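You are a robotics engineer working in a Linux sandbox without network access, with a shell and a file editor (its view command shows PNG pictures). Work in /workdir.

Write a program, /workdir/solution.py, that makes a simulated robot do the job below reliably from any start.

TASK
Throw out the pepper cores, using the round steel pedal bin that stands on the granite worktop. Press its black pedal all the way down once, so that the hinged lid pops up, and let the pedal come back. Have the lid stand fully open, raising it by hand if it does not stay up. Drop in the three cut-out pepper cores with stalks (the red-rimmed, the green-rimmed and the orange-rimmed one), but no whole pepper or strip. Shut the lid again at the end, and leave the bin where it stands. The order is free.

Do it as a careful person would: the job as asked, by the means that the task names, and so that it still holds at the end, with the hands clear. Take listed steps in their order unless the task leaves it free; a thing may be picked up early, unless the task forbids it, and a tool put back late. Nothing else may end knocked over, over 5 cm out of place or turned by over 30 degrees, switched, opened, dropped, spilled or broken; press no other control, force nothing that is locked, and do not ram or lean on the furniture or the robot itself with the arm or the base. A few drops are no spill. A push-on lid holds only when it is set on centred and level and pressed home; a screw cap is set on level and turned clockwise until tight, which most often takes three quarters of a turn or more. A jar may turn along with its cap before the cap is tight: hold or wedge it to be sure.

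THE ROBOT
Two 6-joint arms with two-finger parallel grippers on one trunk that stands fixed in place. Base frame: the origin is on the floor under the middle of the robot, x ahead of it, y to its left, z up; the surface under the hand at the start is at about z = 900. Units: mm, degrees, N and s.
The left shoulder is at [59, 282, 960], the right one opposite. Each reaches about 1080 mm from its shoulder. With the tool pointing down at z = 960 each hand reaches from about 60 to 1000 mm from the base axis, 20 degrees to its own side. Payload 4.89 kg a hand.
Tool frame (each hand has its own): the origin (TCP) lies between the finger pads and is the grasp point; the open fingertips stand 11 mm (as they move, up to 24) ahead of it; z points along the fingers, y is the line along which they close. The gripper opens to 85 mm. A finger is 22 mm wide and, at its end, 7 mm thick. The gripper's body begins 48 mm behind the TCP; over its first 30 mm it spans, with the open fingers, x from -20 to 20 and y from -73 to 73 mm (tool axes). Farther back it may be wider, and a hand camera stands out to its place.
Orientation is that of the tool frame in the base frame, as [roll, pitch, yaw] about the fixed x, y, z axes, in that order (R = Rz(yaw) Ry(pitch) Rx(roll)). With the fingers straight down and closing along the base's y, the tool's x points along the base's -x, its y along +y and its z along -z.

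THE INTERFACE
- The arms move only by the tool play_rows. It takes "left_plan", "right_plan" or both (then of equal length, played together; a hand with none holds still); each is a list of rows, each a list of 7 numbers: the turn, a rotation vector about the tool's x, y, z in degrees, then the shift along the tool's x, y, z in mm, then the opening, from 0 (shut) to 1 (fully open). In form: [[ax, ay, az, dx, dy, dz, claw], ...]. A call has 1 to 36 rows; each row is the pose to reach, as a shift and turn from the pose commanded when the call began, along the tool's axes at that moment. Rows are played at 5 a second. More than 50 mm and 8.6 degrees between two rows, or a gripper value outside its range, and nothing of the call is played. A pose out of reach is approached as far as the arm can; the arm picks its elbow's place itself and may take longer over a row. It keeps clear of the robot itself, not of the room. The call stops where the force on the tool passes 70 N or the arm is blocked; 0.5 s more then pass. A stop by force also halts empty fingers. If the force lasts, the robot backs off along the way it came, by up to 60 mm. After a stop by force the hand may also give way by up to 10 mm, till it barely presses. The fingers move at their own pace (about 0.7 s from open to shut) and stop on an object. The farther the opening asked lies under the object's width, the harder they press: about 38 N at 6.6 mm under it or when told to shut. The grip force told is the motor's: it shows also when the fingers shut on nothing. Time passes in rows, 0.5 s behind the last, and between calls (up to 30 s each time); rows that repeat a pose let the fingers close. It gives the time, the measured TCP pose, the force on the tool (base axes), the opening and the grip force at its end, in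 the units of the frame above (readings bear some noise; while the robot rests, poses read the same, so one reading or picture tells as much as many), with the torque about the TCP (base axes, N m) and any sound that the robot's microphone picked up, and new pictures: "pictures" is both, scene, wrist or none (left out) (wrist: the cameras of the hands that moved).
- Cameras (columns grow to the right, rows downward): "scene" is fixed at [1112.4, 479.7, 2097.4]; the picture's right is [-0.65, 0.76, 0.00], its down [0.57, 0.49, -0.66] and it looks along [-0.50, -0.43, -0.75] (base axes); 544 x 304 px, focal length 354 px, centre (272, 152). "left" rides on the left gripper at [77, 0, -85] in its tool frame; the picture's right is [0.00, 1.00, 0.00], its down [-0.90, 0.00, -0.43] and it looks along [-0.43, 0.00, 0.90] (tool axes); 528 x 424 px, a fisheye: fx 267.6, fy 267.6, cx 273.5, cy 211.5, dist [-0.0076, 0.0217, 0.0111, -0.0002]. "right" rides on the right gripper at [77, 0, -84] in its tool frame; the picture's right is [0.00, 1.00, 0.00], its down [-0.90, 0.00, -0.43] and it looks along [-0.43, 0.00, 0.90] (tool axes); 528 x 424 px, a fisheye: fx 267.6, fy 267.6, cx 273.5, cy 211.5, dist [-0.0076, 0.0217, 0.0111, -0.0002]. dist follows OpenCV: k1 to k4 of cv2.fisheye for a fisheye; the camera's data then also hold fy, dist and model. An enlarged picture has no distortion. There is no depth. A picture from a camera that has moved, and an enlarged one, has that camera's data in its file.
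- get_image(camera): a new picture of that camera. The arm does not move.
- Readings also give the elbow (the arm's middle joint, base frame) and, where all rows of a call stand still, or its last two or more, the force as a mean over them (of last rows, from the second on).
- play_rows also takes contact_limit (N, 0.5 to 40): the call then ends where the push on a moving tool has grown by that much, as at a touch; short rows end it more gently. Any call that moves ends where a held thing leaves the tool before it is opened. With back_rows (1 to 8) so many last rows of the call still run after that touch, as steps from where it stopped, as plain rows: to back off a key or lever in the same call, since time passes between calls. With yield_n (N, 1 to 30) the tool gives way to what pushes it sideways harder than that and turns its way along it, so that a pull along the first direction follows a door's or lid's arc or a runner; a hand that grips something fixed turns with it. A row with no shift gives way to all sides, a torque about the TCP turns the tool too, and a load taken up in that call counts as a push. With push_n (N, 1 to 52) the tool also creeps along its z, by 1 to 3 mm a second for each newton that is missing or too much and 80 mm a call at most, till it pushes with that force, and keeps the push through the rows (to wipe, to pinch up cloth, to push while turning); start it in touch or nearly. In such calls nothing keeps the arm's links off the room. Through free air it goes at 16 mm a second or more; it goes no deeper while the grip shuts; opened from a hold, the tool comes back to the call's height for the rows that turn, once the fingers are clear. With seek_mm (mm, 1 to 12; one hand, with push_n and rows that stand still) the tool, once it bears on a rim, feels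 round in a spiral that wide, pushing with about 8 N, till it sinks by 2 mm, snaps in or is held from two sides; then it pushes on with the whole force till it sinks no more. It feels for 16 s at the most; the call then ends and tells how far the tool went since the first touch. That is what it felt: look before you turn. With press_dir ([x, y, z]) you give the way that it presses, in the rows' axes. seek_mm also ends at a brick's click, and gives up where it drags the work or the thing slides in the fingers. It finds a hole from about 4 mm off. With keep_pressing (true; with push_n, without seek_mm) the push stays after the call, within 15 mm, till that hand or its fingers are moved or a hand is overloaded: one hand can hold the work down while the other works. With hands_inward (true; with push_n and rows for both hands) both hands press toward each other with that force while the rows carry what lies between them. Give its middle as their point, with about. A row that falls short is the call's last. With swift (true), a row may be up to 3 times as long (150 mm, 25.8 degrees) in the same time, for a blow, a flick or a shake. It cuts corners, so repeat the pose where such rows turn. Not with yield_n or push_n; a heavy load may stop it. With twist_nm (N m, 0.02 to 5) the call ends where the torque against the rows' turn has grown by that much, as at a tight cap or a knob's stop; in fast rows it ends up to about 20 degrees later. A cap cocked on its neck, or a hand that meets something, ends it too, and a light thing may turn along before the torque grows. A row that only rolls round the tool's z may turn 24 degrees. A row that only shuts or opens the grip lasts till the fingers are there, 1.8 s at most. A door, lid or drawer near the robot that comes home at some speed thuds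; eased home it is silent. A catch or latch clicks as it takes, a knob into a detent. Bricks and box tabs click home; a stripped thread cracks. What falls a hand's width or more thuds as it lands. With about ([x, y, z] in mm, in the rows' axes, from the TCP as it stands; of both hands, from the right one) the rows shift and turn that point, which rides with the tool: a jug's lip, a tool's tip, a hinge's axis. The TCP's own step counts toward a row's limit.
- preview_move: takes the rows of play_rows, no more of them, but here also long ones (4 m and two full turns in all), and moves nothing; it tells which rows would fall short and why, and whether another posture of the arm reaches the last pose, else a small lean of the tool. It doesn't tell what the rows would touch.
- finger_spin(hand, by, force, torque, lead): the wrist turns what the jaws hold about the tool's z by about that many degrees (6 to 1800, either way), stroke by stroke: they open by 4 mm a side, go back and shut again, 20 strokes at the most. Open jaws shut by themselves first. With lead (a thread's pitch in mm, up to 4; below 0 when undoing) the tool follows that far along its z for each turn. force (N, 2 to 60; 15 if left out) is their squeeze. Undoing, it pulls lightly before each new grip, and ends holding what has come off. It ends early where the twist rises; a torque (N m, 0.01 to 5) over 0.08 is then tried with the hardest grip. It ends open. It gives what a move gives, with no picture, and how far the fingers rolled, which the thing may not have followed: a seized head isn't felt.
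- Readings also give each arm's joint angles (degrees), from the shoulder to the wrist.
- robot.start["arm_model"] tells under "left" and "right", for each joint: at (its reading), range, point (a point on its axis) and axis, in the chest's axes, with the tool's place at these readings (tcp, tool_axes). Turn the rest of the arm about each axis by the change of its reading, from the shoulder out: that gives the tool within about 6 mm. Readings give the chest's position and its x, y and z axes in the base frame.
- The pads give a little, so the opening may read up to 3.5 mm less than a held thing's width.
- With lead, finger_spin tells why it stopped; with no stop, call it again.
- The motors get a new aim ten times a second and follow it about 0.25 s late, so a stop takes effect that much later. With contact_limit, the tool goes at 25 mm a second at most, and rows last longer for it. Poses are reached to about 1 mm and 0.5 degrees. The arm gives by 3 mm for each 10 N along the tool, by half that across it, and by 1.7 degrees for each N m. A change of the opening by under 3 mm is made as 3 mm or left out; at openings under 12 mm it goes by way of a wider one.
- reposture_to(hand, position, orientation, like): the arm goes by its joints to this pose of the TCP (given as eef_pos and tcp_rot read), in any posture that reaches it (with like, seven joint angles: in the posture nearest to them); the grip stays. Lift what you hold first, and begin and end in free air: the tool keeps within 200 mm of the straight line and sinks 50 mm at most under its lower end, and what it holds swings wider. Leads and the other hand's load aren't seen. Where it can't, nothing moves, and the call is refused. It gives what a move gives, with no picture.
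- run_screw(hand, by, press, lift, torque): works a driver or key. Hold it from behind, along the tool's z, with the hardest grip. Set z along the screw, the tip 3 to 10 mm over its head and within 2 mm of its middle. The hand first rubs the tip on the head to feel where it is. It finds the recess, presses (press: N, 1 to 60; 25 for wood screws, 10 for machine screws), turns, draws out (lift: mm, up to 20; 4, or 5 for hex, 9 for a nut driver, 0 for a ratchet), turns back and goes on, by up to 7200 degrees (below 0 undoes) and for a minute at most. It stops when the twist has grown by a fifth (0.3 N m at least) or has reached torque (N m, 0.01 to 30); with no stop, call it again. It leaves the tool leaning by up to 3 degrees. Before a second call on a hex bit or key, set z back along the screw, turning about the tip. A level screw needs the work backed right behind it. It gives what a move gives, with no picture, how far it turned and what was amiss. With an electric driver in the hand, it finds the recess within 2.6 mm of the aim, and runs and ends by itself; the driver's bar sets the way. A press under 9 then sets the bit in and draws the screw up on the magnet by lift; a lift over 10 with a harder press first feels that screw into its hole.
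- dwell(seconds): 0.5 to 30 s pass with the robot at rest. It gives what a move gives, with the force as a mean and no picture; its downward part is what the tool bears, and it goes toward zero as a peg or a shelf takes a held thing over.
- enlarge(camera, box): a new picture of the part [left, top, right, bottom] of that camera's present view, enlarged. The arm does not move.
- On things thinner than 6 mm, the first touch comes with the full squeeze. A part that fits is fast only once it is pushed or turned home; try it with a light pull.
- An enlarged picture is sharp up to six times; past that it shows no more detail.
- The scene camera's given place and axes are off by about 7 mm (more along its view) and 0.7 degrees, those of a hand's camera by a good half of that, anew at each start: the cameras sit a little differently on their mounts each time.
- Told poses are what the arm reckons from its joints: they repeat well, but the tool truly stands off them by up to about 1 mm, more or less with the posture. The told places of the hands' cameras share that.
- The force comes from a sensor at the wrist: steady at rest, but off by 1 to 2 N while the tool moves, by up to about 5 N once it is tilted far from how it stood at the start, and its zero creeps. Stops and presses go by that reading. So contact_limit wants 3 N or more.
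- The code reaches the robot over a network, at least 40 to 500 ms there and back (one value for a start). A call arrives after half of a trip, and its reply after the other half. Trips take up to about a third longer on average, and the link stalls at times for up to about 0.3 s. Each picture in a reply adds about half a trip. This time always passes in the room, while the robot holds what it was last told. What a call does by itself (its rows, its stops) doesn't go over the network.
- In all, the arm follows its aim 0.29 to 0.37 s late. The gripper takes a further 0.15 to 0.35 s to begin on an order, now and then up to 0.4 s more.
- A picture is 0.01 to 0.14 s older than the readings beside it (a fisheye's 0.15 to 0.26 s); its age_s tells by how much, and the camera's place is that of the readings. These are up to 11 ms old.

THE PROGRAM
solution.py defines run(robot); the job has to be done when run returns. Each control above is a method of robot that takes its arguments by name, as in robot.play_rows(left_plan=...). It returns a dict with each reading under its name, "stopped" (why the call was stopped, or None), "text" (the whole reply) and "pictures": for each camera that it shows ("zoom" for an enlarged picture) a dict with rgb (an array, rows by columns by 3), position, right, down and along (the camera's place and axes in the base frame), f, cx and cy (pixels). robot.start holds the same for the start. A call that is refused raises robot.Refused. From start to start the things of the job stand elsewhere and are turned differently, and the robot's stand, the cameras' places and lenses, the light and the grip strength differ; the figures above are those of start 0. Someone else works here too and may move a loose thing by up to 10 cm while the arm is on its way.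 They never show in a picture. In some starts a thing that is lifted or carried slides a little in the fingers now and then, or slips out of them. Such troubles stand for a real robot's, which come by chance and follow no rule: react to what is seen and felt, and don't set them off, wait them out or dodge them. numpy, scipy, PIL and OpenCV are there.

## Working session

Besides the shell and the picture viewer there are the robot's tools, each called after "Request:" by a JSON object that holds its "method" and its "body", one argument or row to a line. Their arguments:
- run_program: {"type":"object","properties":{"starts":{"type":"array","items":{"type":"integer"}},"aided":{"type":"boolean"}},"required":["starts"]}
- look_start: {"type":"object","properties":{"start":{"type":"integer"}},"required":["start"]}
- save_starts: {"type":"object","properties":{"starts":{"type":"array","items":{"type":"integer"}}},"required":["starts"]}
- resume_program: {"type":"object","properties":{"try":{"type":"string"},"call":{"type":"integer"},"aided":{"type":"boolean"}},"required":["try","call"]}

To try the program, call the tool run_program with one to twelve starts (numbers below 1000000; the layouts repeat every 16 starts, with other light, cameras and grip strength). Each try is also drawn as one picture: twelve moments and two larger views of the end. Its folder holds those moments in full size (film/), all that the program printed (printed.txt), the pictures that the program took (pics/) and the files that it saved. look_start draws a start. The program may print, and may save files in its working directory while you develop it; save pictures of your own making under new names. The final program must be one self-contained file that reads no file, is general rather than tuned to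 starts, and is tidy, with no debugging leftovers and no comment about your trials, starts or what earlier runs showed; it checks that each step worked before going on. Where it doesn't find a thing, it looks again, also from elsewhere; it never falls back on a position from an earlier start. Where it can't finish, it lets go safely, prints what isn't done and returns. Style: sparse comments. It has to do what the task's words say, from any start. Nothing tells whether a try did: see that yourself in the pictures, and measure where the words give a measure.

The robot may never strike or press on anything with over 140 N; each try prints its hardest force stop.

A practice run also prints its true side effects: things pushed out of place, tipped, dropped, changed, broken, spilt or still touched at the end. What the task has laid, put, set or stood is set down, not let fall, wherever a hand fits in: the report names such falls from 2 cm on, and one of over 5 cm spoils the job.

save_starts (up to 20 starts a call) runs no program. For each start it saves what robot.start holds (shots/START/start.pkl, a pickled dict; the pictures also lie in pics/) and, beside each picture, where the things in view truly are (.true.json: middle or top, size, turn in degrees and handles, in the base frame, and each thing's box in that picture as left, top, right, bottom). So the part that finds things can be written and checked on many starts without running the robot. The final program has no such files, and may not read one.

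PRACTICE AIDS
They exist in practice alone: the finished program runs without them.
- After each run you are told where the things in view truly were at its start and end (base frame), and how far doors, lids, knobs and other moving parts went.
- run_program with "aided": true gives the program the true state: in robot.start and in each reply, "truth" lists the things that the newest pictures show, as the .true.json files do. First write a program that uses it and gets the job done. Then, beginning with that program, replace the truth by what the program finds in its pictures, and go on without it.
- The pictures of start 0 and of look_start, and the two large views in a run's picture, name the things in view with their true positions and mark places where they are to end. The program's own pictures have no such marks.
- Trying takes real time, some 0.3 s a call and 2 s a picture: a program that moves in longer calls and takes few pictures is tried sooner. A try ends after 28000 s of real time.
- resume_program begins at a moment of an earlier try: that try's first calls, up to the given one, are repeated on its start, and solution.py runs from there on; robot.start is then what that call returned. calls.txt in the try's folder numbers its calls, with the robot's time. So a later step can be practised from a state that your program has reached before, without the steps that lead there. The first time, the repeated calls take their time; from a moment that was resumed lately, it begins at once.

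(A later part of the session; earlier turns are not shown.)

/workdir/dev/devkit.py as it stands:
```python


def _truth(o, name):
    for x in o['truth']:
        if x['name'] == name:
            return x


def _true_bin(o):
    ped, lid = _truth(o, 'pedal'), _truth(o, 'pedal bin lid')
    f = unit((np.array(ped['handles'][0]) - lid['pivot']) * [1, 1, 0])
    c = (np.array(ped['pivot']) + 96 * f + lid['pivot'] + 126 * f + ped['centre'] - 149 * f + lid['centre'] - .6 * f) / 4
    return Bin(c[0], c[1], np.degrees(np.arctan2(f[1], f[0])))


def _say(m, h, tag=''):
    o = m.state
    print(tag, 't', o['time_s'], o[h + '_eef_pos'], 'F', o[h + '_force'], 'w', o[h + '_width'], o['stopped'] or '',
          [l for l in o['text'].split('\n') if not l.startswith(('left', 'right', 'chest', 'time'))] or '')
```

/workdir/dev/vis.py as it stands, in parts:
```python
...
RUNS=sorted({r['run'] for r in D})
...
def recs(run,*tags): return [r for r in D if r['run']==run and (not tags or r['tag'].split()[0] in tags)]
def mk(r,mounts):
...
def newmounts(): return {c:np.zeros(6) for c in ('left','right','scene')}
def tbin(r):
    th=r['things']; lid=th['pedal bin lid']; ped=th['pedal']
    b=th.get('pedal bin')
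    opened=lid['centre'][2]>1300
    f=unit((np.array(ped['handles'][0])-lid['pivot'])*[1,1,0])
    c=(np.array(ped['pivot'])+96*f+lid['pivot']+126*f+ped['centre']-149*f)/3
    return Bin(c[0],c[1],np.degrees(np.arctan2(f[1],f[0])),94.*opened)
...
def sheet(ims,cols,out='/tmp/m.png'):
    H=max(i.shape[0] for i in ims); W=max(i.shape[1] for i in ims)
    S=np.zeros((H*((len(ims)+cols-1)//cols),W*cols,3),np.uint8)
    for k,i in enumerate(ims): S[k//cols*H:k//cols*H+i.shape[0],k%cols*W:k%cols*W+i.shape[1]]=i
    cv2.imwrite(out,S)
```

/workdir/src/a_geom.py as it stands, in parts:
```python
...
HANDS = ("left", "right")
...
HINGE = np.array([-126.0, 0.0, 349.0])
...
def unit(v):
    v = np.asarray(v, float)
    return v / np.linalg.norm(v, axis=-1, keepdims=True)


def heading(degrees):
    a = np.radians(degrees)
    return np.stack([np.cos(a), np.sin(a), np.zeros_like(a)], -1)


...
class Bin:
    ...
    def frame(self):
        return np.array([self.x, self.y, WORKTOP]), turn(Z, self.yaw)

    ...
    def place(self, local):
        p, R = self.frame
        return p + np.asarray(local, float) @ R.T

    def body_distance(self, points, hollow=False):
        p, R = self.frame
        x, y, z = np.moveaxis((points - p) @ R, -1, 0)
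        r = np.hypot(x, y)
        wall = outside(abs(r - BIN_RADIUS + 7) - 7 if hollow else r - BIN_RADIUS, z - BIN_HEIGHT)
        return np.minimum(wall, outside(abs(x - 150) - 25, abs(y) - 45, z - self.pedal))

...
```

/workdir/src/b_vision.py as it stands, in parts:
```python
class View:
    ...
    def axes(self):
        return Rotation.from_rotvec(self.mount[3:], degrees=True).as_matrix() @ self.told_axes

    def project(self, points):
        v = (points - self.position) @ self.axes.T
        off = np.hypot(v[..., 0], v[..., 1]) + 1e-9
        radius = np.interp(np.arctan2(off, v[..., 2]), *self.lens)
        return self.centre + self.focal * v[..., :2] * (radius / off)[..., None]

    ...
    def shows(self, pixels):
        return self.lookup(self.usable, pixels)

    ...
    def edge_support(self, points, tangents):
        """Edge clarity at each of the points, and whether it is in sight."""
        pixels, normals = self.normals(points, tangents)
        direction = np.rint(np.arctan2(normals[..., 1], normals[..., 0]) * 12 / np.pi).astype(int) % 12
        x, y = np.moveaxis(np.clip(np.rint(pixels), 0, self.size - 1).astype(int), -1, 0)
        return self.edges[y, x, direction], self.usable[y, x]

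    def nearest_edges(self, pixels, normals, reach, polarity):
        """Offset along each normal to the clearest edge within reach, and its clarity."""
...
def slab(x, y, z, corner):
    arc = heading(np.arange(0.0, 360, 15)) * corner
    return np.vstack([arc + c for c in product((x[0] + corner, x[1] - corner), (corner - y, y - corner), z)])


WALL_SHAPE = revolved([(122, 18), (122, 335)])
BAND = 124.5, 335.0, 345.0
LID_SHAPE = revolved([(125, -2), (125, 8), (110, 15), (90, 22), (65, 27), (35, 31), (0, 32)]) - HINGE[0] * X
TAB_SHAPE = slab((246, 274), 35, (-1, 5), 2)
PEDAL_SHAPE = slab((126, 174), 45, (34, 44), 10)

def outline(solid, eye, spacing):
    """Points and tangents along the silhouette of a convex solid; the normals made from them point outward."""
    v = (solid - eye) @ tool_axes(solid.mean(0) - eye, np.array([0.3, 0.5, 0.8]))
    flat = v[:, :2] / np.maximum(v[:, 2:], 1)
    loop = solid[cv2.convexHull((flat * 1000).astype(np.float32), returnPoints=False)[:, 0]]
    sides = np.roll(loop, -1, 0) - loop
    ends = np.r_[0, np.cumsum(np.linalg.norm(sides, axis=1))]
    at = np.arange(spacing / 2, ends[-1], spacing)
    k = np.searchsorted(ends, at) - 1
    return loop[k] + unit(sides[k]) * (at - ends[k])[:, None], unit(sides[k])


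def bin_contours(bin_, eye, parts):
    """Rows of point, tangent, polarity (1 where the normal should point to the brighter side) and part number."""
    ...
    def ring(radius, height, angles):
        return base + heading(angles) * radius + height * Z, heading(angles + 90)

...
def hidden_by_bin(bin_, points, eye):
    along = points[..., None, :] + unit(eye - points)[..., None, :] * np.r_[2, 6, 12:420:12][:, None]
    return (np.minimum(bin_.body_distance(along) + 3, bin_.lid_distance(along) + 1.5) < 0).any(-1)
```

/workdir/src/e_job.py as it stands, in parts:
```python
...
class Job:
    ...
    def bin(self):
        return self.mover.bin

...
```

View /tmp/m.png

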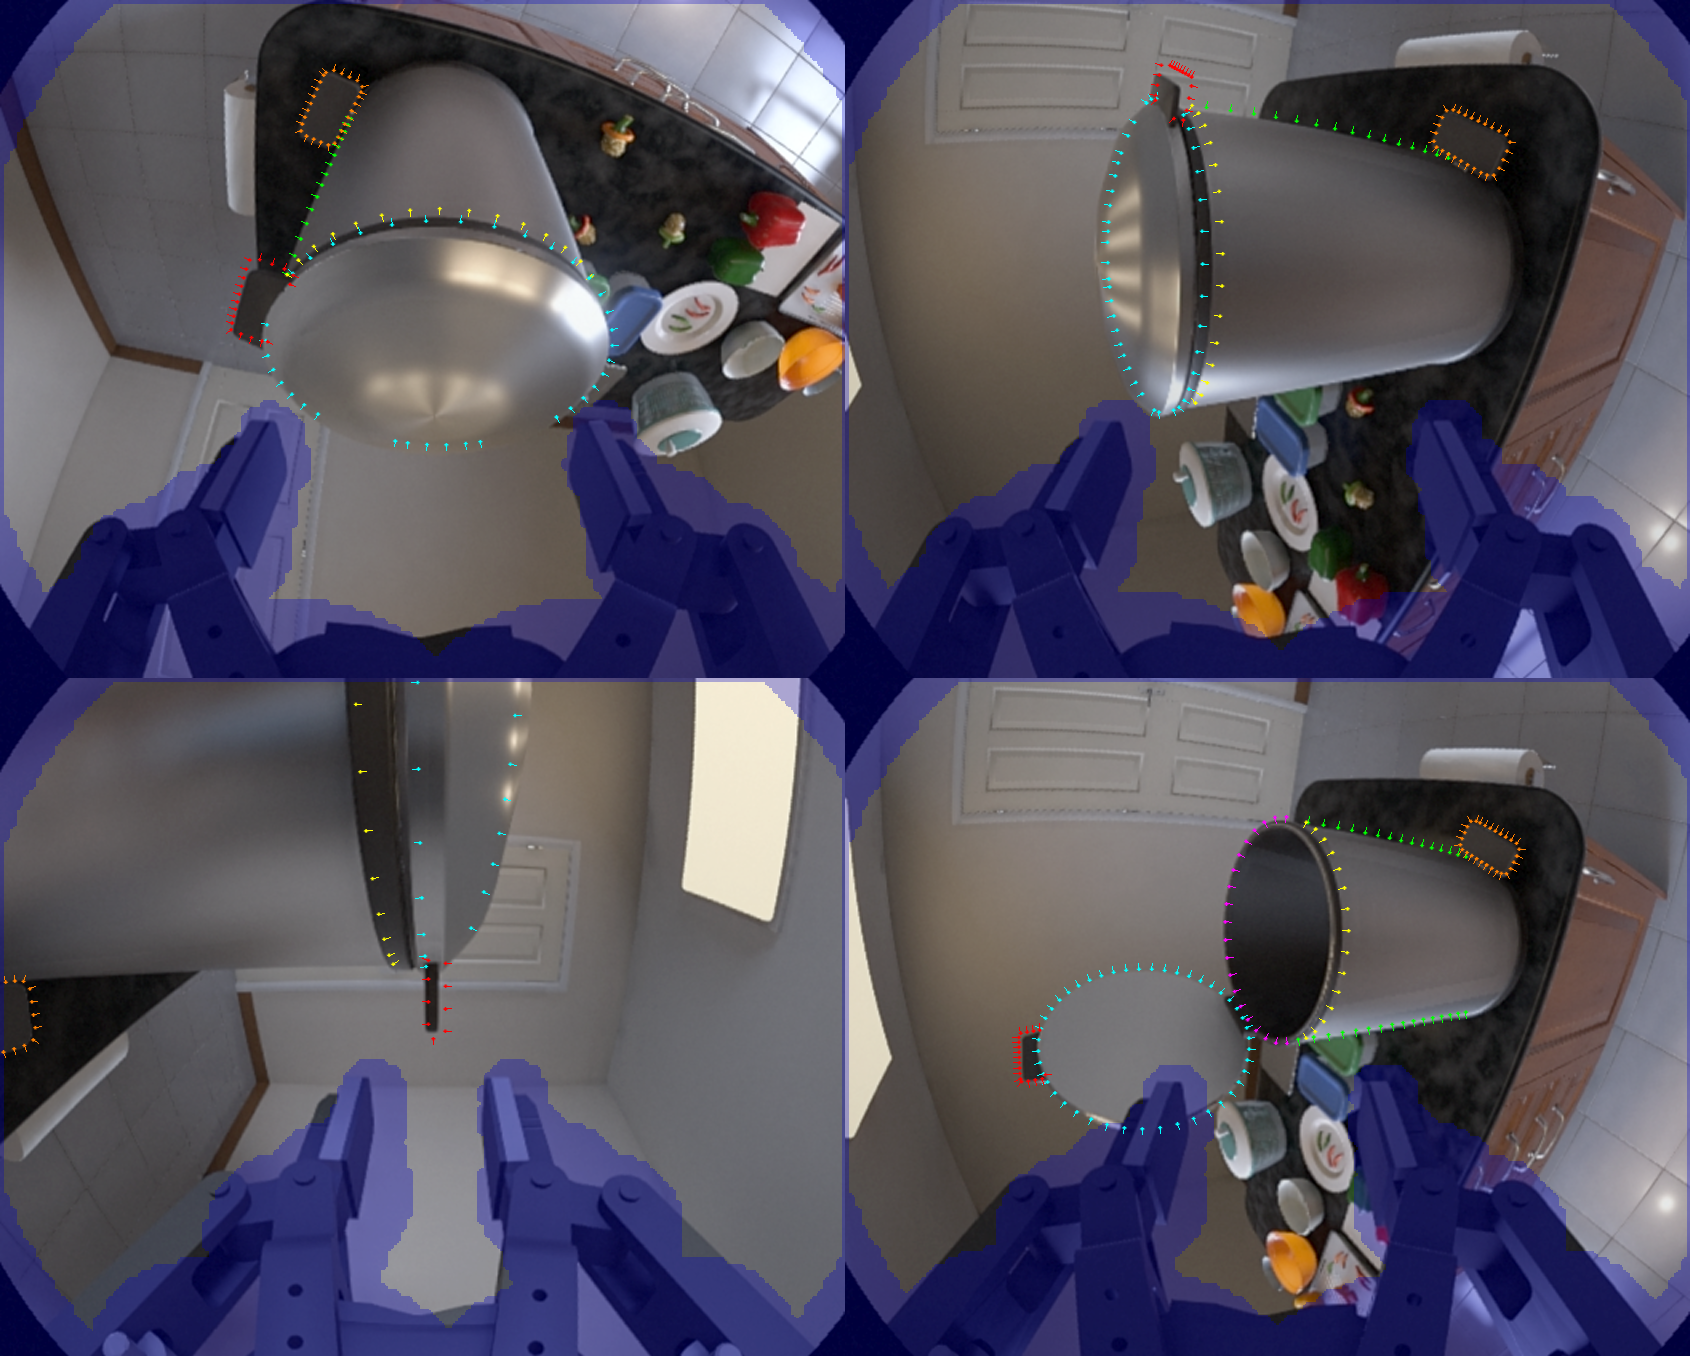

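```bash
cd /workdir && python3 - <<'E'
p='src/b_vision.py'; s=open(p).read()
s=s.replace("returnPoints=False)[:, 0]]","clockwise=True, returnPoints=False)[:, 0]]")
s=s.replace("bin_.body_distance(along) + 3,","bin_.body_distance(along) + 4.5,")
s+='''

CAMERAS = (*HANDS, "scene")


class BinFinder:
    """Fits the bin's outline to pictures, and with it the mounting errors of the cameras."""

    def __init__(self):
        self.errors = np.zeros(18)
        self.mounts = dict(zip(CAMERAS, self.errors.reshape(3, 6)))
        self.certainty = np.diag(np.array(([3.0] * 3 + [0.3] * 3) * 2 + [6.0] * 3 + [0.5] * 3) ** -2)

    def support(self, views, bin_, parts, shifts=np.zeros((1, 3))):
        """Mean edge clarity along the bin's contours, for each shift of the bin."""
        total, count = 0.0, 0.0
        for view in views:
            rows = bin_contours(bin_, view.position, parts)
            clarity, seen = view.edge_support(rows[:, :3] + shifts[:, None], rows[:, 3:6])
            total, count = total + (clarity * seen).sum(1), count + seen.sum(1)
        return total / (count + 25)

    def search(self, views, around, reach):
        """Likely places of the bin within reach (x, y) of a guess, the likeliest first."""
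        fine = np.array(list(product(np.arange(-49.0, 50, 7), np.arange(-49.0, 50, 7), [0])))
        places, scores = [], []
        for dx, dy in product(*(np.arange(-(r // 105), r // 105 + 1) * 105.0 for r in np.add(reach, 50))):
            anchor = replace(around, x=around.x + dx, y=around.y + dy)
            if all(anchor.body_distance(view.position) > 10 for view in views):
                places.append(fine[:, :2] + [anchor.x, anchor.y])
                scores.append(self.support(views, anchor, ("body",), fine))
        places, scores, found = np.vstack(places), np.concatenate(scores), []
        for _ in range(3):
            x, y = places[scores.argmax()]
            found.append(replace(around, x=x, y=y))
            scores[np.hypot(*(places - [x, y]).T) < 30] = -1
        return found

    def facing(self, views, bin_):
        """The bin turned so that its pedal and tab match the pictures, and how far that beats other turns."""
        yaws = np.arange(0.0, 360, 3)
        parts = ("body", "handles") if bin_.lid > 30 else ("handles",)
        scores = np.array([self.support(views, replace(bin_, yaw=yaw), parts)[0] for yaw in yaws])
        best = yaws[scores.argmax()]
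        return replace(bin_, yaw=best), scores.max() - scores[abs((yaws - best + 180) % 360 - 180) > 25].max()

    def equations(self, view, bin_, parts, reach):
        """For the contour points in sight: how they move with each unknown, edge offsets and clarities."""
        rows = bin_contours(bin_, view.position, parts)
        pixels, normals = view.normals(rows[:, :3], rows[:, 3:6])
        seen = view.shows(pixels)
        rows, pixels, normals = rows[seen], pixels[seen], normals[seen]
        if not len(rows):
            return np.zeros((0, 22)), np.zeros(0), np.zeros(0), np.zeros(0), rows
        points = rows[:, :3]
        slope = np.stack([np.sum((view.project(points + axis) - pixels) * normals, 1) for axis in np.eye(3)], 1)
        scale = np.linalg.norm(slope, axis=1)
        offsets, clarity = view.nearest_edges(pixels, normals, round(reach * max(np.median(scale), 0.7)), rows[:, 6])
        hinge, Q = bin_.lid_frame
        moves = np.zeros((len(rows), 22))
        moves[:, :2] = slope[:, :2]
        moves[:, 2] = np.radians(np.cross(points - bin_.frame[0], slope)[:, 2])
        moves[:, 3] = -np.radians(np.cross(points - hinge, slope) @ Q[:, 1]) * np.isin(rows[:, 7], (2, 4))
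        k = 4 + 6 * CAMERAS.index(view.camera)
        moves[:, k:k + 3] = -slope @ view.told_axes.T
        moves[:, k + 3:k + 6] = np.radians(np.cross(points - view.position, slope) @ view.axes.T)
        return moves, offsets, clarity, np.hypot(0.7, 0.9 * scale), rows

    def fit(self, views, bin_, spread=(40, 40, 20, 0.01), parts=("body", "handles"), learn=False):
        """The fitted bin and the share of its contours that the pictures bear out."""
        prior = np.zeros((22, 22))
        prior[:4, :4], prior[4:, 4:] = np.diag(np.array(spread, float) ** -2), self.certainty
        first = np.r_[bin_.x, bin_.y, bin_.yaw, bin_.lid, self.errors]
        state = first.copy()
        for reach in (10, 10, 7, 5, 4, 3, 3):
            moves, offsets, clarity, sigma, rows = map(np.concatenate, zip(*(self.equations(v, bin_, parts, reach) for v in views)))
            step = np.zeros(22)
            for _ in range(4):
                misses = (offsets - moves @ step) / sigma
                # Neighbouring points share their errors, so each counts for a fraction.
                weights = 0.15 * clarity / sigma ** 2 / (1 + (misses / (0.3 * reach)) ** 2)
                certainty = prior + moves.T * weights @ moves
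                step = np.linalg.solve(certainty, moves.T @ (weights * offsets) + prior @ (first - state))
            state += step
            bin_, self.errors[:] = Bin(*state[:4]), state[4:]
        self.last = rows, misses * sigma, clarity, moves
        self.covariance = np.linalg.inv(certainty)
        if learn:
            self.certainty = np.linalg.inv(self.covariance[4:, 4:])
        else:
            self.errors[:] = first[4:]
        return bin_, np.sum((clarity > 0.3) & (abs(misses) < 1)) / (len(misses) + 10)
'''
open(p,'w').write(s)
E
cat > /tmp/b.py <<'E'
exec(open('/workdir/dev/vis.py').read())
import collections
ST=collections.defaultdict(list)
for run in RUNS:
    F=BinFinder(); out=[]
    for tags,lid in ((('survey','bin'),0),(('binopen',),94)):
        R=recs(run,*tags); V=[mk(r,F.mounts) for r in R]; t=tbin(R[-1])
        b,q=F.fit(V,t,learn=True)
        out.append(f"d {b.x-t.x:5.1f} {b.y-t.y:5.1f} {b.yaw-t.yaw:5.1f} q {q:.2f} sd {np.sqrt(np.diag(F.covariance))[:3]}")
        rows,res,cl,mv=F.last
        for k in range(6):
            m=(rows[:,7]==k)&(cl>.3)
            if m.any(): ST[lid,k].append((np.median(res[m]),np.median(abs(res[m])),m.sum()/(rows[:,7]==k).sum()))
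    print(run,*out,F.errors[:12])
for k in sorted(ST): print(k,np.mean(ST[k],0).round(2).tolist())
E
time python3 /tmp/b.py
```

```text
009_start0 d   2.9  -0.7   0.2 q 0.54 sd [0.8 0.5 0.4] d   2.8  -1.4  -0.3 q 0.47 sd [1.3 0.9 0.4] [ 0.8 -1.2 -1.9  0.1  0.1 -0.  -1.9  0.9  3.7  0.1  0.5 -0.1]
009_start3 d   2.4   0.3  -0.1 q 0.53 sd [0.9 0.6 0.5] d   1.9   0.7  -0.3 q 0.55 sd [0.9 0.6 0.3] [-2.   0.4  0.6  0.2  0.2 -0.   2.5  2.4  3.6 -0.   0.2  0.1]
014_start16 d   4.1  -2.5   0.3 q 0.51 sd [0.8 0.5 0.4] d   3.5  -3.2   0.8 q 0.54 sd [1.2 0.8 0.4] [-1.8  3.2  3.   0.4 -0.  -0.3 -0.  -1.4  0.6 -0.1 -0.  -0. ]
014_start17 d   2.4   0.0  -0.4 q 0.57 sd [0.8 0.5 0.4] d   1.2   0.4  -0.1 q 0.52 sd [0.9 0.5 0.3] [-1.4 -1.  -0.9 -0.1  0.2 -0.1  1.8  3.8  2.5  0.3 -0.3  0.1]
014_start18 d   1.7  -0.5  -0.3 q 0.50 sd [0.8 0.6 0.4] d   0.0  -0.3  -0.4 q 0.50 sd [0.9 0.5 0.3] [-0.4  1.7  8.5  0.1 -0.1 -0.2 -1.  -0.7 -0.4 -0.   0.   0.1]
014_start20 d  -0.9   0.1   0.6 q 0.53 sd [0.8 0.6 0.4] d  -0.6  -0.5   0.4 q 0.56 sd [0.8 0.6 0.4] [ 4.5  0.8  3.2  0.1 -0.8  0.   2.4 -2.6 -0.2 -0.1  0.   0.1]
014_start21 d   1.1   0.1   0.6 q 0.56 sd [0.9 0.5 0.4] d   0.1   0.6  -0.1 q 0.55 sd [0.9 0.5 0.4] [ 1.3 -0.1  1.4 -0.  -0.3  0.   1.4 -2.4 -5.3  0.2 -0.5  0.4]
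014_start22 d   1.4  -0.9  -0.1 q 0.50 sd [1.3 0.6 0.4] d   1.2  -0.8   0.1 q 0.49 sd [1.5 0.9 0.4] [ 0.1 -0.9  2.5 -0.1 -0.2  0.   3.9 -1.9  2.   0.4 -0.  -0.2]
014_start23 d   6.0   0.6   0.1 q 0.50 sd [0.8 0.5 0.4] d   4.6   0.8  -0.2 q 0.44 sd [1.3 0.8 0.4] [-2.5 -0.8 -0.2 -0.1  0.3 -0.   1.8 -0.5  0.1  0.1  0.1  0.1]
014_start24 d   3.3   0.2   0.3 q 0.46 sd [0.8 0.5 0.4] d   2.3  -0.4  -0.0 q 0.46 sd [0.9 0.6 0.4] [ 0.4 -1.2  2.9  0.1 -0.2 -0.2 -0.5 -1.6  2.4 -0.   0.2  0.2]
017_start18 d   1.6   0.4  -0.3 q 0.47 sd [0.8 0.6 0.4] d  -0.3  -0.3   0.1 q 0.48 sd [0.9 0.5 0.3] [ 0.3  0.4  8.1  0.2 -0.1 -0.2 -1.  -0.7 -0.3  0.   0.1  0.1]
017_start25 d   0.8  -0.7  -0.2 q 0.52 sd [1.2 0.6 0.4] d   1.7  -0.3   0.0 q 0.40 sd [1.5 1.  0.4] [-1.  -0.6  0.7 -0.   0.1  0.1  0.1 -0.5  1.6 -0.1  0.1 -0.2]
017_start26 d  -0.8  -0.1  -0.2 q 0.55 sd [0.8 0.5 0.4] d  -1.1   0.6  -0.3 q 0.55 sd [1.2 0.9 0.4] [ 3.4  2.6  4.6  0.3 -0.6  0.2 -2.7  1.7  1.3 -0.1 -0.1  0.3]
017_start27 d   1.5   1.6   0.2 q 0.57 sd [1.2 1.1 0.4] d   1.6   2.0   0.1 q 0.52 sd [1.3 1.2 0.4] [ 1.1 -1.1  0.1 -0.   0.   0.1  2.9 -4.4 -1.  -0.2 -0.2  0.1]
017_start28 d   3.4   0.6   0.8 q 0.51 sd [1.2 0.6 0.4] d   2.8   1.0   0.4 q 0.50 sd [1.4 1.  0.4] [ 0.5 -0.   1.5 -0.1 -0.1  0.1  0.7 -1.  -4.1  0.2  0.1 -0.2]
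017_start29 d   1.9  -0.4  -0.3 q 0.49 sd [0.8 0.6 0.5] d   0.9   0.1  -0.3 q 0.47 sd [1.3 0.8 0.5] [ 0.3 -0.3 -0.3  0.1 -0.  -0.1  3.  -1.5  0.6  0.2 -0.1  0.2]Traceback (most recent call last):
  File "/tmp/b.py", line 7, in <module>
    R=recs(run,*tags); V=[mk(r,F.mounts) for r in R]; t=tbin(R[-1])
                                                             ~^^^^
IndexError: list index out of range

real	0m8.743s
user	0m7.683s
sys	0m0.300s
```

```bash
cd /workdir && cat > /tmp/dims.py <<'E'
exec(open('/workdir/dev/vis.py').read())
import collections
names={}; blocks=[]
def col(n): return names.setdefault(n,len(names))
for run in RUNS:
    F=BinFinder(); eq=[]
    sets=[]
    for r in recs(run,'survey','bin','pedal','open','binopen','shut'):
        if r['cam']=='scene': continue
        sets.append((mk(r,F.mounts),tbin(r)))
    F.fit([v for v,b in sets[:5]],sets[4][1],spread=(.5,.5,.3,.01),learn=True)
    for v,b in sets:
        mv,off,cl,sig,rows=F.equations(v,b,('body','handles'),4)
        if not len(rows): continue
        P=rows[:,:3]; px,n=v.normals(P,rows[:,3:6]); slope=np.stack([np.sum((v.project(P+a)-px)*n,1) for a in np.eye(3)],1)
        ex=np.zeros((len(P),40)); base,R=b.frame; hinge,Q=b.lid_frame
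        for i,(p,k) in enumerate(zip(P,rows[:,7])):
            s=slope[i]
            if k in(0,1,3):
                nm={0:'wall',1:'band',3:'mouth'}[k]; ex[i,col(nm+' r')]=s@unit((p-base)*[1,1,0])
                if k: ex[i,col(nm+' z')]=s[2]
            elif k==2:
                l=(p-hinge)@Q+HINGE[0]*X; r=np.hypot(*l[:2]); sl=s@Q
                nm='lidlow' if l[2]<3 else 'lidtop' if r>118 else 'dome%d'%(r//30*30)
                if nm[0]=='l': ex[i,col(nm+' r')]=sl@unit(l*[1,1,0])
                ex[i,col(nm+' z')]=sl[2]
            elif k==4:
                l=(p-hinge)@Q; sl=s@Q
                if l[0]>262: ex[i,col('tab x')]=sl[0]
                if abs(l[1])>30: ex[i,col('tab y')]=sl[1]*np.sign(l[1])
                ex[i,col('tab z%d'%(l[2]>2))]=sl[2]
            else:
                l=(p-base)@R; sl=s@R
                ex[i,col('ped x%d'%(l[0]>150))]=sl[0]
                if abs(l[1])>33: ex[i,col('ped y')]=sl[1]*np.sign(l[1])
                ex[i,col('ped z%d'%(l[2]>39))]=sl[2]
        eq.append((mv[:,4:16],ex,off,cl,sig))
    blocks.append([np.concatenate(x) for x in zip(*eq)]+[F.errors[:12].copy()])
n=len(names); dims=np.zeros(n); ms=[np.zeros(12) for _ in blocks]; P0=np.diag(np.array(([3.]*3+[.3]*3)*2)**-2)
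for it in range(8):
    H=np.eye(n)/16; g=np.zeros(n); keep=[]
    for (A,B,o,cl,sig,e0),m in zip(blocks,ms):
        B=B[:,:n]; r=(o-A@m-B@dims)/sig; w=.15*cl/sig**2/(1+(r/1.)**2)
        Ai=np.linalg.inv(A.T*w@A+P0); AB=A.T*w@B; ga=A.T@(w*o)-P0@e0
        H+=B.T*w@B-AB.T@Ai@AB; g+=B.T@(w*o)-AB.T@Ai@ga; keep.append((Ai,AB,ga))
    dims=np.linalg.solve(H,g); ms=[Ai@(ga-AB@dims) for Ai,AB,ga in keep]
sd=np.sqrt(np.diag(np.linalg.inv(H)))
print('; '.join(f"{k} {dims[i]:.1f}±{sd[i]:.1f}" for k,i in sorted(names.items())))
E=np.array([m+b[5] for m,b in zip(ms,blocks)]).reshape(-1,6); print('mount mean',E.mean(0).round(2).tolist(),'sd',E.std(0).round(2).tolist())
E
python3 /tmp/dims.py
```

```text
band r 0.6±0.5; band z 3.7±0.7; dome0 z 0.8±2.1; dome30 z 0.3±0.4; dome60 z 2.4±0.3; dome90 z 4.2±0.3; lidlow r -0.5±0.2; lidlow z 0.4±0.1; lidtop r -0.5±0.2; lidtop z 0.8±0.3; mouth r -0.4±0.3; mouth z -1.2±0.3; ped x0 -0.4±0.3; ped x1 0.1±0.2; ped y 1.3±0.2; ped z0 2.2±0.6; ped z1 -1.0±0.4; tab x -1.6±0.6; tab y 0.6±0.4; tab z0 1.7±0.3; tab z1 -1.5±0.3; wall r 0.2±0.1
mount mean [0.51, 0.37, 0.59, 0.04, -0.06, -0.01] sd [2.13, 2.11, 4.09, 0.23, 0.28, 0.18]
```

```bash
cd /workdir && python3 - <<'E'
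p='src/b_vision.py'; s=open(p).read()
s=s.replace("BAND = 124.5, 335.0, 345.0","BAND = 124.5, 338.5, 344.0")
s=s.replace("[(125, -2), (125, 8), (110, 15), (90, 22), (65, 27), (35, 31), (0, 32)]","[(124.5, -1.5), (124.5, 8.5), (112, 17), (95, 23.5), (70, 28), (35, 31), (0, 32)]")
s=s.replace("slab((246, 274), 35, (-1, 5), 2)","slab((246, 272.5), 35.5, (0.5, 3.5), 2)")
s=s.replace("slab((126, 174), 45, (34, 44), 10)","slab((126, 174), 46, (36, 43), 10)")
open(p,'w').write(s)
E
python3 /tmp/dims.py; sed -i "s/        R=recs(run,\*tags); V/        R=recs(run,*tags)\n        if not R: continue\n        V/; s/ sd {np.sqrt(np.diag(F.covariance))\[:3\]}//; s/,F.errors\[:12\])/)/" /tmp/b.py; python3 /tmp/b.py
```

```text
band r -3.7±0.3; band z 2.7±0.4; dome0 z 1.3±1.8; dome30 z -2.5±0.9; dome60 z 1.0±0.3; dome90 z 2.7±0.2; lidlow r -0.2±0.2; lidlow z 0.0±0.1; lidtop r -0.2±0.2; lidtop z 0.3±0.4; mouth r -0.6±0.3; mouth z -0.2±0.3; ped x0 -0.5±0.3; ped x1 0.1±0.2; ped y 0.5±0.2; ped z0 0.8±0.6; ped z1 -0.2±0.4; tab x -2.5±0.5; tab y 0.5±0.4; tab z0 1.1±0.3; tab z1 -1.1±0.2; wall r 0.2±0.1
mount mean [0.58, 0.5, 0.67, 0.04, -0.06, -0.01] sd [2.25, 2.12, 4.25, 0.21, 0.28, 0.19]
009_start0 d   3.2  -0.9   0.3 q 0.58 d   3.7  -1.7  -0.1 q 0.52
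009_start3 d   2.7   0.3   0.0 q 0.55 d   2.9   1.1  -0.2 q 0.51
014_start16 d   3.9  -2.4   0.6 q 0.58 d   3.9  -3.6   0.7 q 0.53
014_start17 d   3.0   0.2  -0.0 q 0.61 d   2.2   0.3  -0.0 q 0.54
014_start18 d   3.7  -1.0  -0.3 q 0.50 d   3.5  -1.3  -0.2 q 0.49
014_start20 d  -0.2   0.8   0.2 q 0.57 d  -0.1   0.2   0.1 q 0.56
014_start21 d   0.5  -0.1   0.6 q 0.59 d   0.4   0.3   0.4 q 0.55
014_start22 d   0.7  -0.9  -0.1 q 0.52 d   0.4  -0.9   0.3 q 0.51
014_start23 d   4.9   0.0  -0.2 q 0.53 d   5.1   0.4   0.0 q 0.44
014_start24 d   3.8   0.1   0.2 q 0.51 d   3.7  -0.4  -0.3 q 0.42
017_start18 d   3.5  -1.0  -0.4 q 0.49 d   2.8  -1.3  -0.3 q 0.49
017_start25 d   0.7  -1.1  -0.0 q 0.52 d   2.7  -0.3  -0.1 q 0.35
017_start26 d  -0.5  -0.3  -0.3 q 0.56 d  -0.5   0.7  -0.2 q 0.56
017_start27 d   2.7   4.1  -0.2 q 0.56 d   4.4   5.3  -0.1 q 0.48
017_start28 d   3.5   0.2   0.6 q 0.53 d   3.1   1.2   0.6 q 0.51
017_start29 d   1.4  -0.7  -0.3 q 0.52 d   1.6   0.5   0.1 q 0.50
017_start30 d  -4.9  -1.5   0.6 q 0.50
017_start31 d  -2.9   1.1   0.1 q 0.59 d  -4.6  -0.3   0.5 q 0.56
(0, 0) [-0.1, 0.36, 0.96]
(0, 1) [1.94, 2.0, 0.57]
(0, 2) [-0.06, 0.66, 0.91]
(0, 4) [0.71, 1.44, 0.45]
(0, 5) [-0.08, 0.46, 0.97]
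(94, 0) [-0.17, 0.32, 0.99]
(94, 1) [1.68, 2.39, 0.64]
(94, 2) [0.02, 0.78, 0.92]
(94, 3) [0.47, 0.84, 0.94]
(94, 4) [0.27, 1.98, 0.13]
(94, 5) [-0.09, 0.46, 0.98]
```

```bash
cd /workdir && cat > /tmp/c.py <<'E'
exec(open('/workdir/dev/vis.py').read())
M=newmounts(); R=recs('014_start20','bin'); v=mk(R[1],M); b=tbin(R[1])
rows=bin_contours(b,v.position,('body','handles')); px,n=v.normals(rows[:,:3],rows[:,3:6])
for k,c in ((0,[0,0,170]),(1,[0,0,100]),(2,[0,0,360]),(4,[135,0,351]),(5,[150,0,40])):
    m=rows[:,7]==k; print(k,np.mean(np.sum(unit(px[m]-v.project(b.place(c)))*n[m],1)))
E
python3 /tmp/c.py
```

```text
0 -0.9276413577854712
1 0.0784284311169546
2 -0.9080474408153797
4 -0.8210270578359425
5 -0.8578591206051749
```

```bash
cd /workdir && sed -i 's/clockwise=True, returnPoints/returnPoints/' src/b_vision.py && sed -i 's/(1,\[0,0,100\])/(1,[0,0,338])/' /tmp/c.py && python3 /tmp/c.py
```

```text
0 0.9352584363473271
1 -0.9817714738414359
2 0.9112850991411396
4 0.8195581215823924
5 0.8629088016653492
```

```bash
cd /workdir && python3 - <<'E'
p='src/b_vision.py'; s=open(p).read()
s=s.replace("heading(angles + 90)","heading(angles - 90)")
s=s.replace("BAND = 124.5, 338.5, 344.0","BAND = 124.5, 334.0, 344.0")
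s=s.replace("slab((246, 272.5), 35.5, (0.5, 3.5), 2)","slab((246, 274), 35, (-0.5, 4.5), 2)")
open(p,'w').write(s)
E
python3 /tmp/dims.py;  python3 /tmp/b.py
```

```text
band r -1.4±0.2; band z 2.8±0.2; dome0 z 1.1±2.0; dome30 z -1.7±1.1; dome60 z 1.2±0.3; dome90 z 2.9±0.2; lidlow r -0.2±0.2; lidlow z 0.1±0.1; lidtop r -0.1±0.2; lidtop z 0.1±0.3; mouth r -0.5±0.3; mouth z -0.2±0.3; ped x0 -0.5±0.2; ped x1 0.2±0.2; ped y 0.5±0.2; ped z0 0.9±0.6; ped z1 -0.3±0.4; tab x -4.2±0.2; tab y 0.1±0.3; tab z0 1.4±0.2; tab z1 1.3±0.2; wall r 0.2±0.1
mount mean [0.42, 0.6, 0.45, 0.05, -0.08, -0.0] sd [2.29, 2.2, 4.37, 0.22, 0.28, 0.19]
009_start0 d   3.4  -0.8   0.1 q 0.63 d   4.7  -2.0  -0.1 q 0.57
009_start3 d   3.0   0.1   0.2 q 0.62 d   3.7   1.5  -0.3 q 0.54
014_start16 d   5.0  -2.8   0.8 q 0.59 d   5.4  -4.7   0.9 q 0.57
014_start17 d   3.4   0.3  -0.1 q 0.63 d   3.1   0.5  -0.0 q 0.57
014_start18 d   3.3  -1.3   0.3 q 0.56 d   3.9  -1.6   0.5 q 0.51
014_start20 d   1.3   1.6  -0.1 q 0.61 d   2.6   1.8  -0.2 q 0.52
014_start21 d   1.9   0.6   0.9 q 0.63 d   2.6   1.0   0.4 q 0.54
014_start22 d   1.8  -0.7  -0.0 q 0.58 d   2.4  -0.3   0.3 q 0.49
014_start23 d   3.8  -0.3  -0.0 q 0.58 d   4.1   0.1  -0.0 q 0.53
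014_start24 d   4.2  -0.3  -0.1 q 0.54 d   4.7  -0.9  -0.1 q 0.45
017_start18 d   3.1  -1.3   0.3 q 0.57 d   3.8  -1.5   0.4 q 0.49
017_start25 d   1.7  -0.4  -0.2 q 0.54 d   2.1   0.5  -0.3 q 0.47
017_start26 d  -0.8   0.0  -0.5 q 0.58 d  -0.1   1.7  -0.4 q 0.60
017_start27 d   1.5   2.6  -0.2 q 0.64 d   2.0   3.1   0.2 q 0.60
017_start28 d   5.9   0.8   0.6 q 0.58 d   6.1   2.2   0.6 q 0.53
017_start29 d   2.3  -0.2   0.0 q 0.57 d   2.9   0.7   0.2 q 0.54
017_start30 d  -1.7  -2.0   0.7 q 0.53
017_start31 d  -1.0   0.4  -0.5 q 0.61 d  -1.5  -1.2   0.5 q 0.55
(0, 0) [0.11, 0.35, 0.96]
(0, 1) [-1.14, 1.29, 0.87]
(0, 2) [0.1, 0.69, 0.91]
(0, 4) [-0.54, 1.19, 0.75]
(0, 5) [0.02, 0.46, 0.97]
(94, 0) [0.23, 0.37, 0.98]
(94, 1) [-1.16, 1.23, 0.96]
(94, 2) [-0.05, 0.83, 0.93]
(94, 3) [-0.62, 0.89, 0.93]
(94, 4) [-1.36, 1.75, 0.77]
(94, 5) [0.04, 0.45, 0.99]
```

```bash
cd /workdir && python3 - <<'E'
p='src/b_vision.py'; s=open(p).read()
s=s.replace("BAND = 124.5, 334.0, 344.0","BAND = 123.5, 337.0, 344.0")
s=s.replace("slab((246, 274), 35, (-0.5, 4.5), 2)","slab((246, 270), 35, (0.5, 5.5), 2)")
s=s.replace("[(124.5, -1.5), (124.5, 8.5), (112, 17), (95, 23.5), (70, 28), (35, 31), (0, 32)]","[(124.5, -1.5), (124.5, 8.5), (115, 18), (100, 24.5), (70, 29), (35, 31), (0, 32)]")
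open(p,'w').write(s)
E
python3 /tmp/dims.py;  python3 /tmp/b.py
```

```text
band r -0.3±0.2; band z 0.2±0.2; dome0 z 0.9±2.1; dome30 z 2.6±1.1; dome60 z 0.8±0.3; dome90 z 0.6±0.2; lidlow r -0.2±0.2; lidlow z 0.2±0.1; lidtop r 0.1±0.2; lidtop z -0.7±0.4; mouth r 0.1±0.3; mouth z -0.1±0.3; ped x0 -0.5±0.2; ped x1 0.2±0.2; ped y 0.4±0.2; ped z0 1.0±0.6; ped z1 -0.3±0.4; tab x -1.2±0.2; tab y 0.3±0.3; tab z0 1.2±0.2; tab z1 0.8±0.2; wall r 0.2±0.1
mount mean [0.43, 0.65, 0.46, 0.05, -0.08, -0.0] sd [2.32, 2.25, 4.45, 0.22, 0.28, 0.19]
009_start0 d   0.9  -0.0  -0.1 q 0.75 d   1.8  -0.7   0.1 q 0.67
009_start3 d   0.9  -0.5  -0.2 q 0.77 d   0.9   0.2  -0.2 q 0.70
014_start16 d   2.8  -2.1   0.3 q 0.74 d   2.7  -2.8   0.7 q 0.68
014_start17 d   1.9   0.1   0.3 q 0.73 d   1.5   0.4  -0.2 q 0.74
014_start18 d   1.8  -1.1   0.3 q 0.73 d   1.4  -1.0   0.6 q 0.70
014_start20 d   0.1   1.0   0.1 q 0.74 d   0.7   0.6  -0.1 q 0.67
014_start21 d  -0.4  -0.4   0.5 q 0.74 d   0.1   0.0   0.4 q 0.69
014_start22 d   0.4  -0.6   0.0 q 0.68 d   0.8  -0.6   0.3 q 0.63
014_start23 d   1.1  -1.2  -0.3 q 0.72 d   0.1  -0.9   0.0 q 0.71
014_start24 d   2.0   0.4   0.1 q 0.68 d   2.2  -0.5  -0.0 q 0.65
017_start18 d   1.8  -1.1   0.4 q 0.73 d   1.3  -1.0   0.6 q 0.67
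017_start25 d  -0.6  -0.6  -0.2 q 0.68 d  -0.6  -0.5  -0.4 q 0.52
017_start26 d  -1.0  -0.4  -0.4 q 0.73 d  -1.3   0.2  -0.3 q 0.69
017_start27 d   0.9   1.3  -0.1 q 0.76 d   0.7   1.2   0.1 q 0.71
017_start28 d   1.6   0.5   0.5 q 0.72 d   2.0   0.9   0.5 q 0.68
017_start29 d   0.8  -0.7  -0.4 q 0.72 d   0.4  -0.4   0.1 q 0.67
017_start30 d  -1.3  -1.5   0.5 q 0.63
017_start31 d  -1.7   0.7  -0.6 q 0.74 d  -2.0  -1.0   0.5 q 0.73
(0, 0) [0.08, 0.3, 0.97]
(0, 1) [0.03, 0.26, 0.86]
(0, 2) [-0.14, 0.46, 0.91]
(0, 4) [0.04, 0.72, 0.77]
(0, 5) [0.05, 0.42, 0.97]
(94, 0) [0.18, 0.33, 0.98]
(94, 1) [-0.1, 0.26, 0.96]
(94, 2) [-0.1, 0.63, 0.93]
(94, 3) [-0.12, 0.68, 0.93]
(94, 4) [-0.72, 0.86, 0.95]
(94, 5) [0.06, 0.42, 0.98]
```

```bash
cd /workdir && python3 - <<'E'
p='src/b_vision.py'; s=open(p).read()
s=s.replace("BAND = 123.5, 337.0, 344.0","BAND = 123.5, 337.2, 344.0")
s=s.replace("slab((246, 270), 35, (0.5, 5.5), 2)","slab((246, 268.5), 35, (2, 6.5), 2)")
s=s.replace("(115, 18), (100, 24.5), (70, 29), (35, 31), (0, 32)]","(115, 18.5), (100, 25), (70, 30), (35, 32.5), (0, 33)]")
s=s.replace("([3.0] * 3 + [0.3] * 3) * 2 + [6.0] * 3 + [0.5] * 3","[2.5, 2.5, 5, 0.3, 0.3, 0.3] * 2 + [5, 5, 9, 0.5, 0.5, 0.5]")
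s=s.replace("slab((126, 174), 46, (36, 43), 10)","slab((125.5, 174), 46.5, (37, 43), 10)")
open(p,'w').write(s)
E
cat > /tmp/c.py <<'E'
exec(open('/workdir/dev/vis.py').read())
for run in RUNS:
    F=BinFinder(); t0=time.time()
    R=recs(run,'survey'); V=[mk(r,F.mounts) for r in R]; t=tbin(R[-1])
    C=F.search(V,Bin(700,0),(315,630)); t1=time.time()
    out=[]
    for c in C:
        b,q=F.fit(V,c,parts=('body',)); out.append((q,b,F.support(V,c,('body',))[0]))
    s=' | '.join(f"{b.x-t.x:5.0f} {b.y-t.y:5.0f} s {sc:.2f} q {q:.2f}" for q,b,sc in out)
    b,q=F.fit(V,max(out,key=lambda o:o[0])[1],parts=('body',),learn=True)
    b,lead=F.facing(V,b); y0=b.yaw
    b,q=F.fit(V,b)
    print(run[-2:],s,f"yaw {(y0-t.yaw+180)%360-180:.0f} {(b.yaw-t.yaw+180)%360-180:.1f} lead {lead:.2f}",round(t1-t0,1),round(time.time()-t1,1))
E
python3 /tmp/c.py
```

```text
t0    -1     2 s 0.77 q 0.81 |    -4     7 s 0.53 q 0.54 |   -17   -21 s 0.48 q 0.32 yaw 1 0.1 lead 0.19 2.4 0.6
t3    -0     2 s 0.82 q 0.77 |     0     1 s 0.52 q 0.76 |    -1     2 s 0.52 q 0.77 yaw -1 -0.1 lead 0.21 2.3 0.6
16    -2    -2 s 0.72 q 0.72 |    -7   -16 s 0.57 q 0.47 |     3    -2 s 0.49 q 0.52 yaw 1 0.6 lead 0.18 2.3 0.6
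17    -0    -4 s 0.70 q 0.72 |  -149   873 s 0.41 q 0.20 |  -166   826 s 0.42 q 0.26 yaw -1 -0.3 lead 0.28 1.9 0.5
18     0     1 s 0.77 q 0.65 |     1     1 s 0.51 q 0.68 |    -7    -2 s 0.50 q 0.58 yaw 2 1.0 lead 0.08 1.8 0.5
20    -3    -7 s 0.71 q 0.73 |    -2    -7 s 0.51 q 0.73 |    -3    -7 s 0.51 q 0.74 yaw 1 -0.4 lead 0.24 2.0 0.5
21     1    -7 s 0.74 q 0.73 |     1    -7 s 0.49 q 0.73 |    -2   248 s 0.45 q 0.32 yaw 1 0.5 lead 0.21 1.9 0.5
22     0    -5 s 0.74 q 0.67 |     0    -6 s 0.51 q 0.60 |  -134   356 s 0.45 q 0.28 yaw 1 0.2 lead 0.26 1.8 0.5
23     6     1 s 0.70 q 0.65 |     5     0 s 0.45 q 0.65 |     4    12 s 0.43 q 0.44 yaw -1 -0.3 lead 0.22 2.2 0.5
24    -1    -0 s 0.69 q 0.70 |   -33    20 s 0.54 q 0.37 |     1     1 s 0.54 q 0.64 yaw -1 -0.2 lead 0.12 2.2 0.5
18    -3     0 s 0.76 q 0.72 |     1     1 s 0.50 q 0.69 |    -7    -1 s 0.49 q 0.65 yaw -1 0.3 lead 0.09 2.1 0.5
25     1     0 s 0.69 q 0.65 |    10   -21 s 0.46 q 0.28 |     5     6 s 0.42 q 0.43 yaw -1 -0.1 lead 0.31 2.1 0.5
26   -10    -4 s 0.74 q 0.66 |   -35    16 s 0.53 q 0.41 |    -8   -17 s 0.47 q 0.46 yaw -1 -0.7 lead 0.29 2.2 0.5
27     2    -1 s 0.73 q 0.77 |    -3     3 s 0.47 q 0.58 |  -140  -227 s 0.43 q 0.28 yaw 0 0.1 lead 0.29 2.1 0.5
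28     3    -0 s 0.73 q 0.67 |   -61   254 s 0.44 q 0.32 |    -2   309 s 0.44 q 0.29 yaw 1 1.0 lead 0.30 2.2 0.5
29    -1    -3 s 0.71 q 0.68 |  -168   246 s 0.44 q 0.30 |  -162   307 s 0.45 q 0.26 yaw -0 -0.0 lead 0.24 2.1 0.5
30    -9     1 s 0.64 q 0.70 |   -95   413 s 0.44 q 0.28 |   -80   344 s 0.43 q 0.33 yaw -0 0.4 lead 0.31 2.1 0.5
31    -5     0 s 0.73 q 0.68 |    -1     3 s 0.58 q 0.56 |   -27    21 s 0.53 q 0.26 yaw -1 0.2 lead 0.25 2.0 0.5
```

```bash
cd /workdir && cat > /tmp/c.py <<'E'
exec(open('/workdir/dev/vis.py').read())
ims=[]
for run in RUNS[2:]:
    M=newmounts()
    for name in ('red','green','orange'):
        R=[r for r in D if r['run']==run and r['tag'] in('hover '+name,'pick '+name)]
        for r in (R[0],R[2]):
            v=mk(r,M); c=np.array(r['things'][name+' pepper core']['centre'])
            px=v.project(c); rad=50*v.focal[0]/np.linalg.norm(c-v.position)
            im=cv2.getRectSubPix(v.rgb.astype(np.uint8),(int(2*rad),int(2*rad)),tuple(px))
            ims.append(cv2.resize(im[:,:,::-1],(150,150),interpolation=cv2.INTER_CUBIC))
sheet(ims,12)
E
python3 /tmp/c.py
```

```text
(no output)
```

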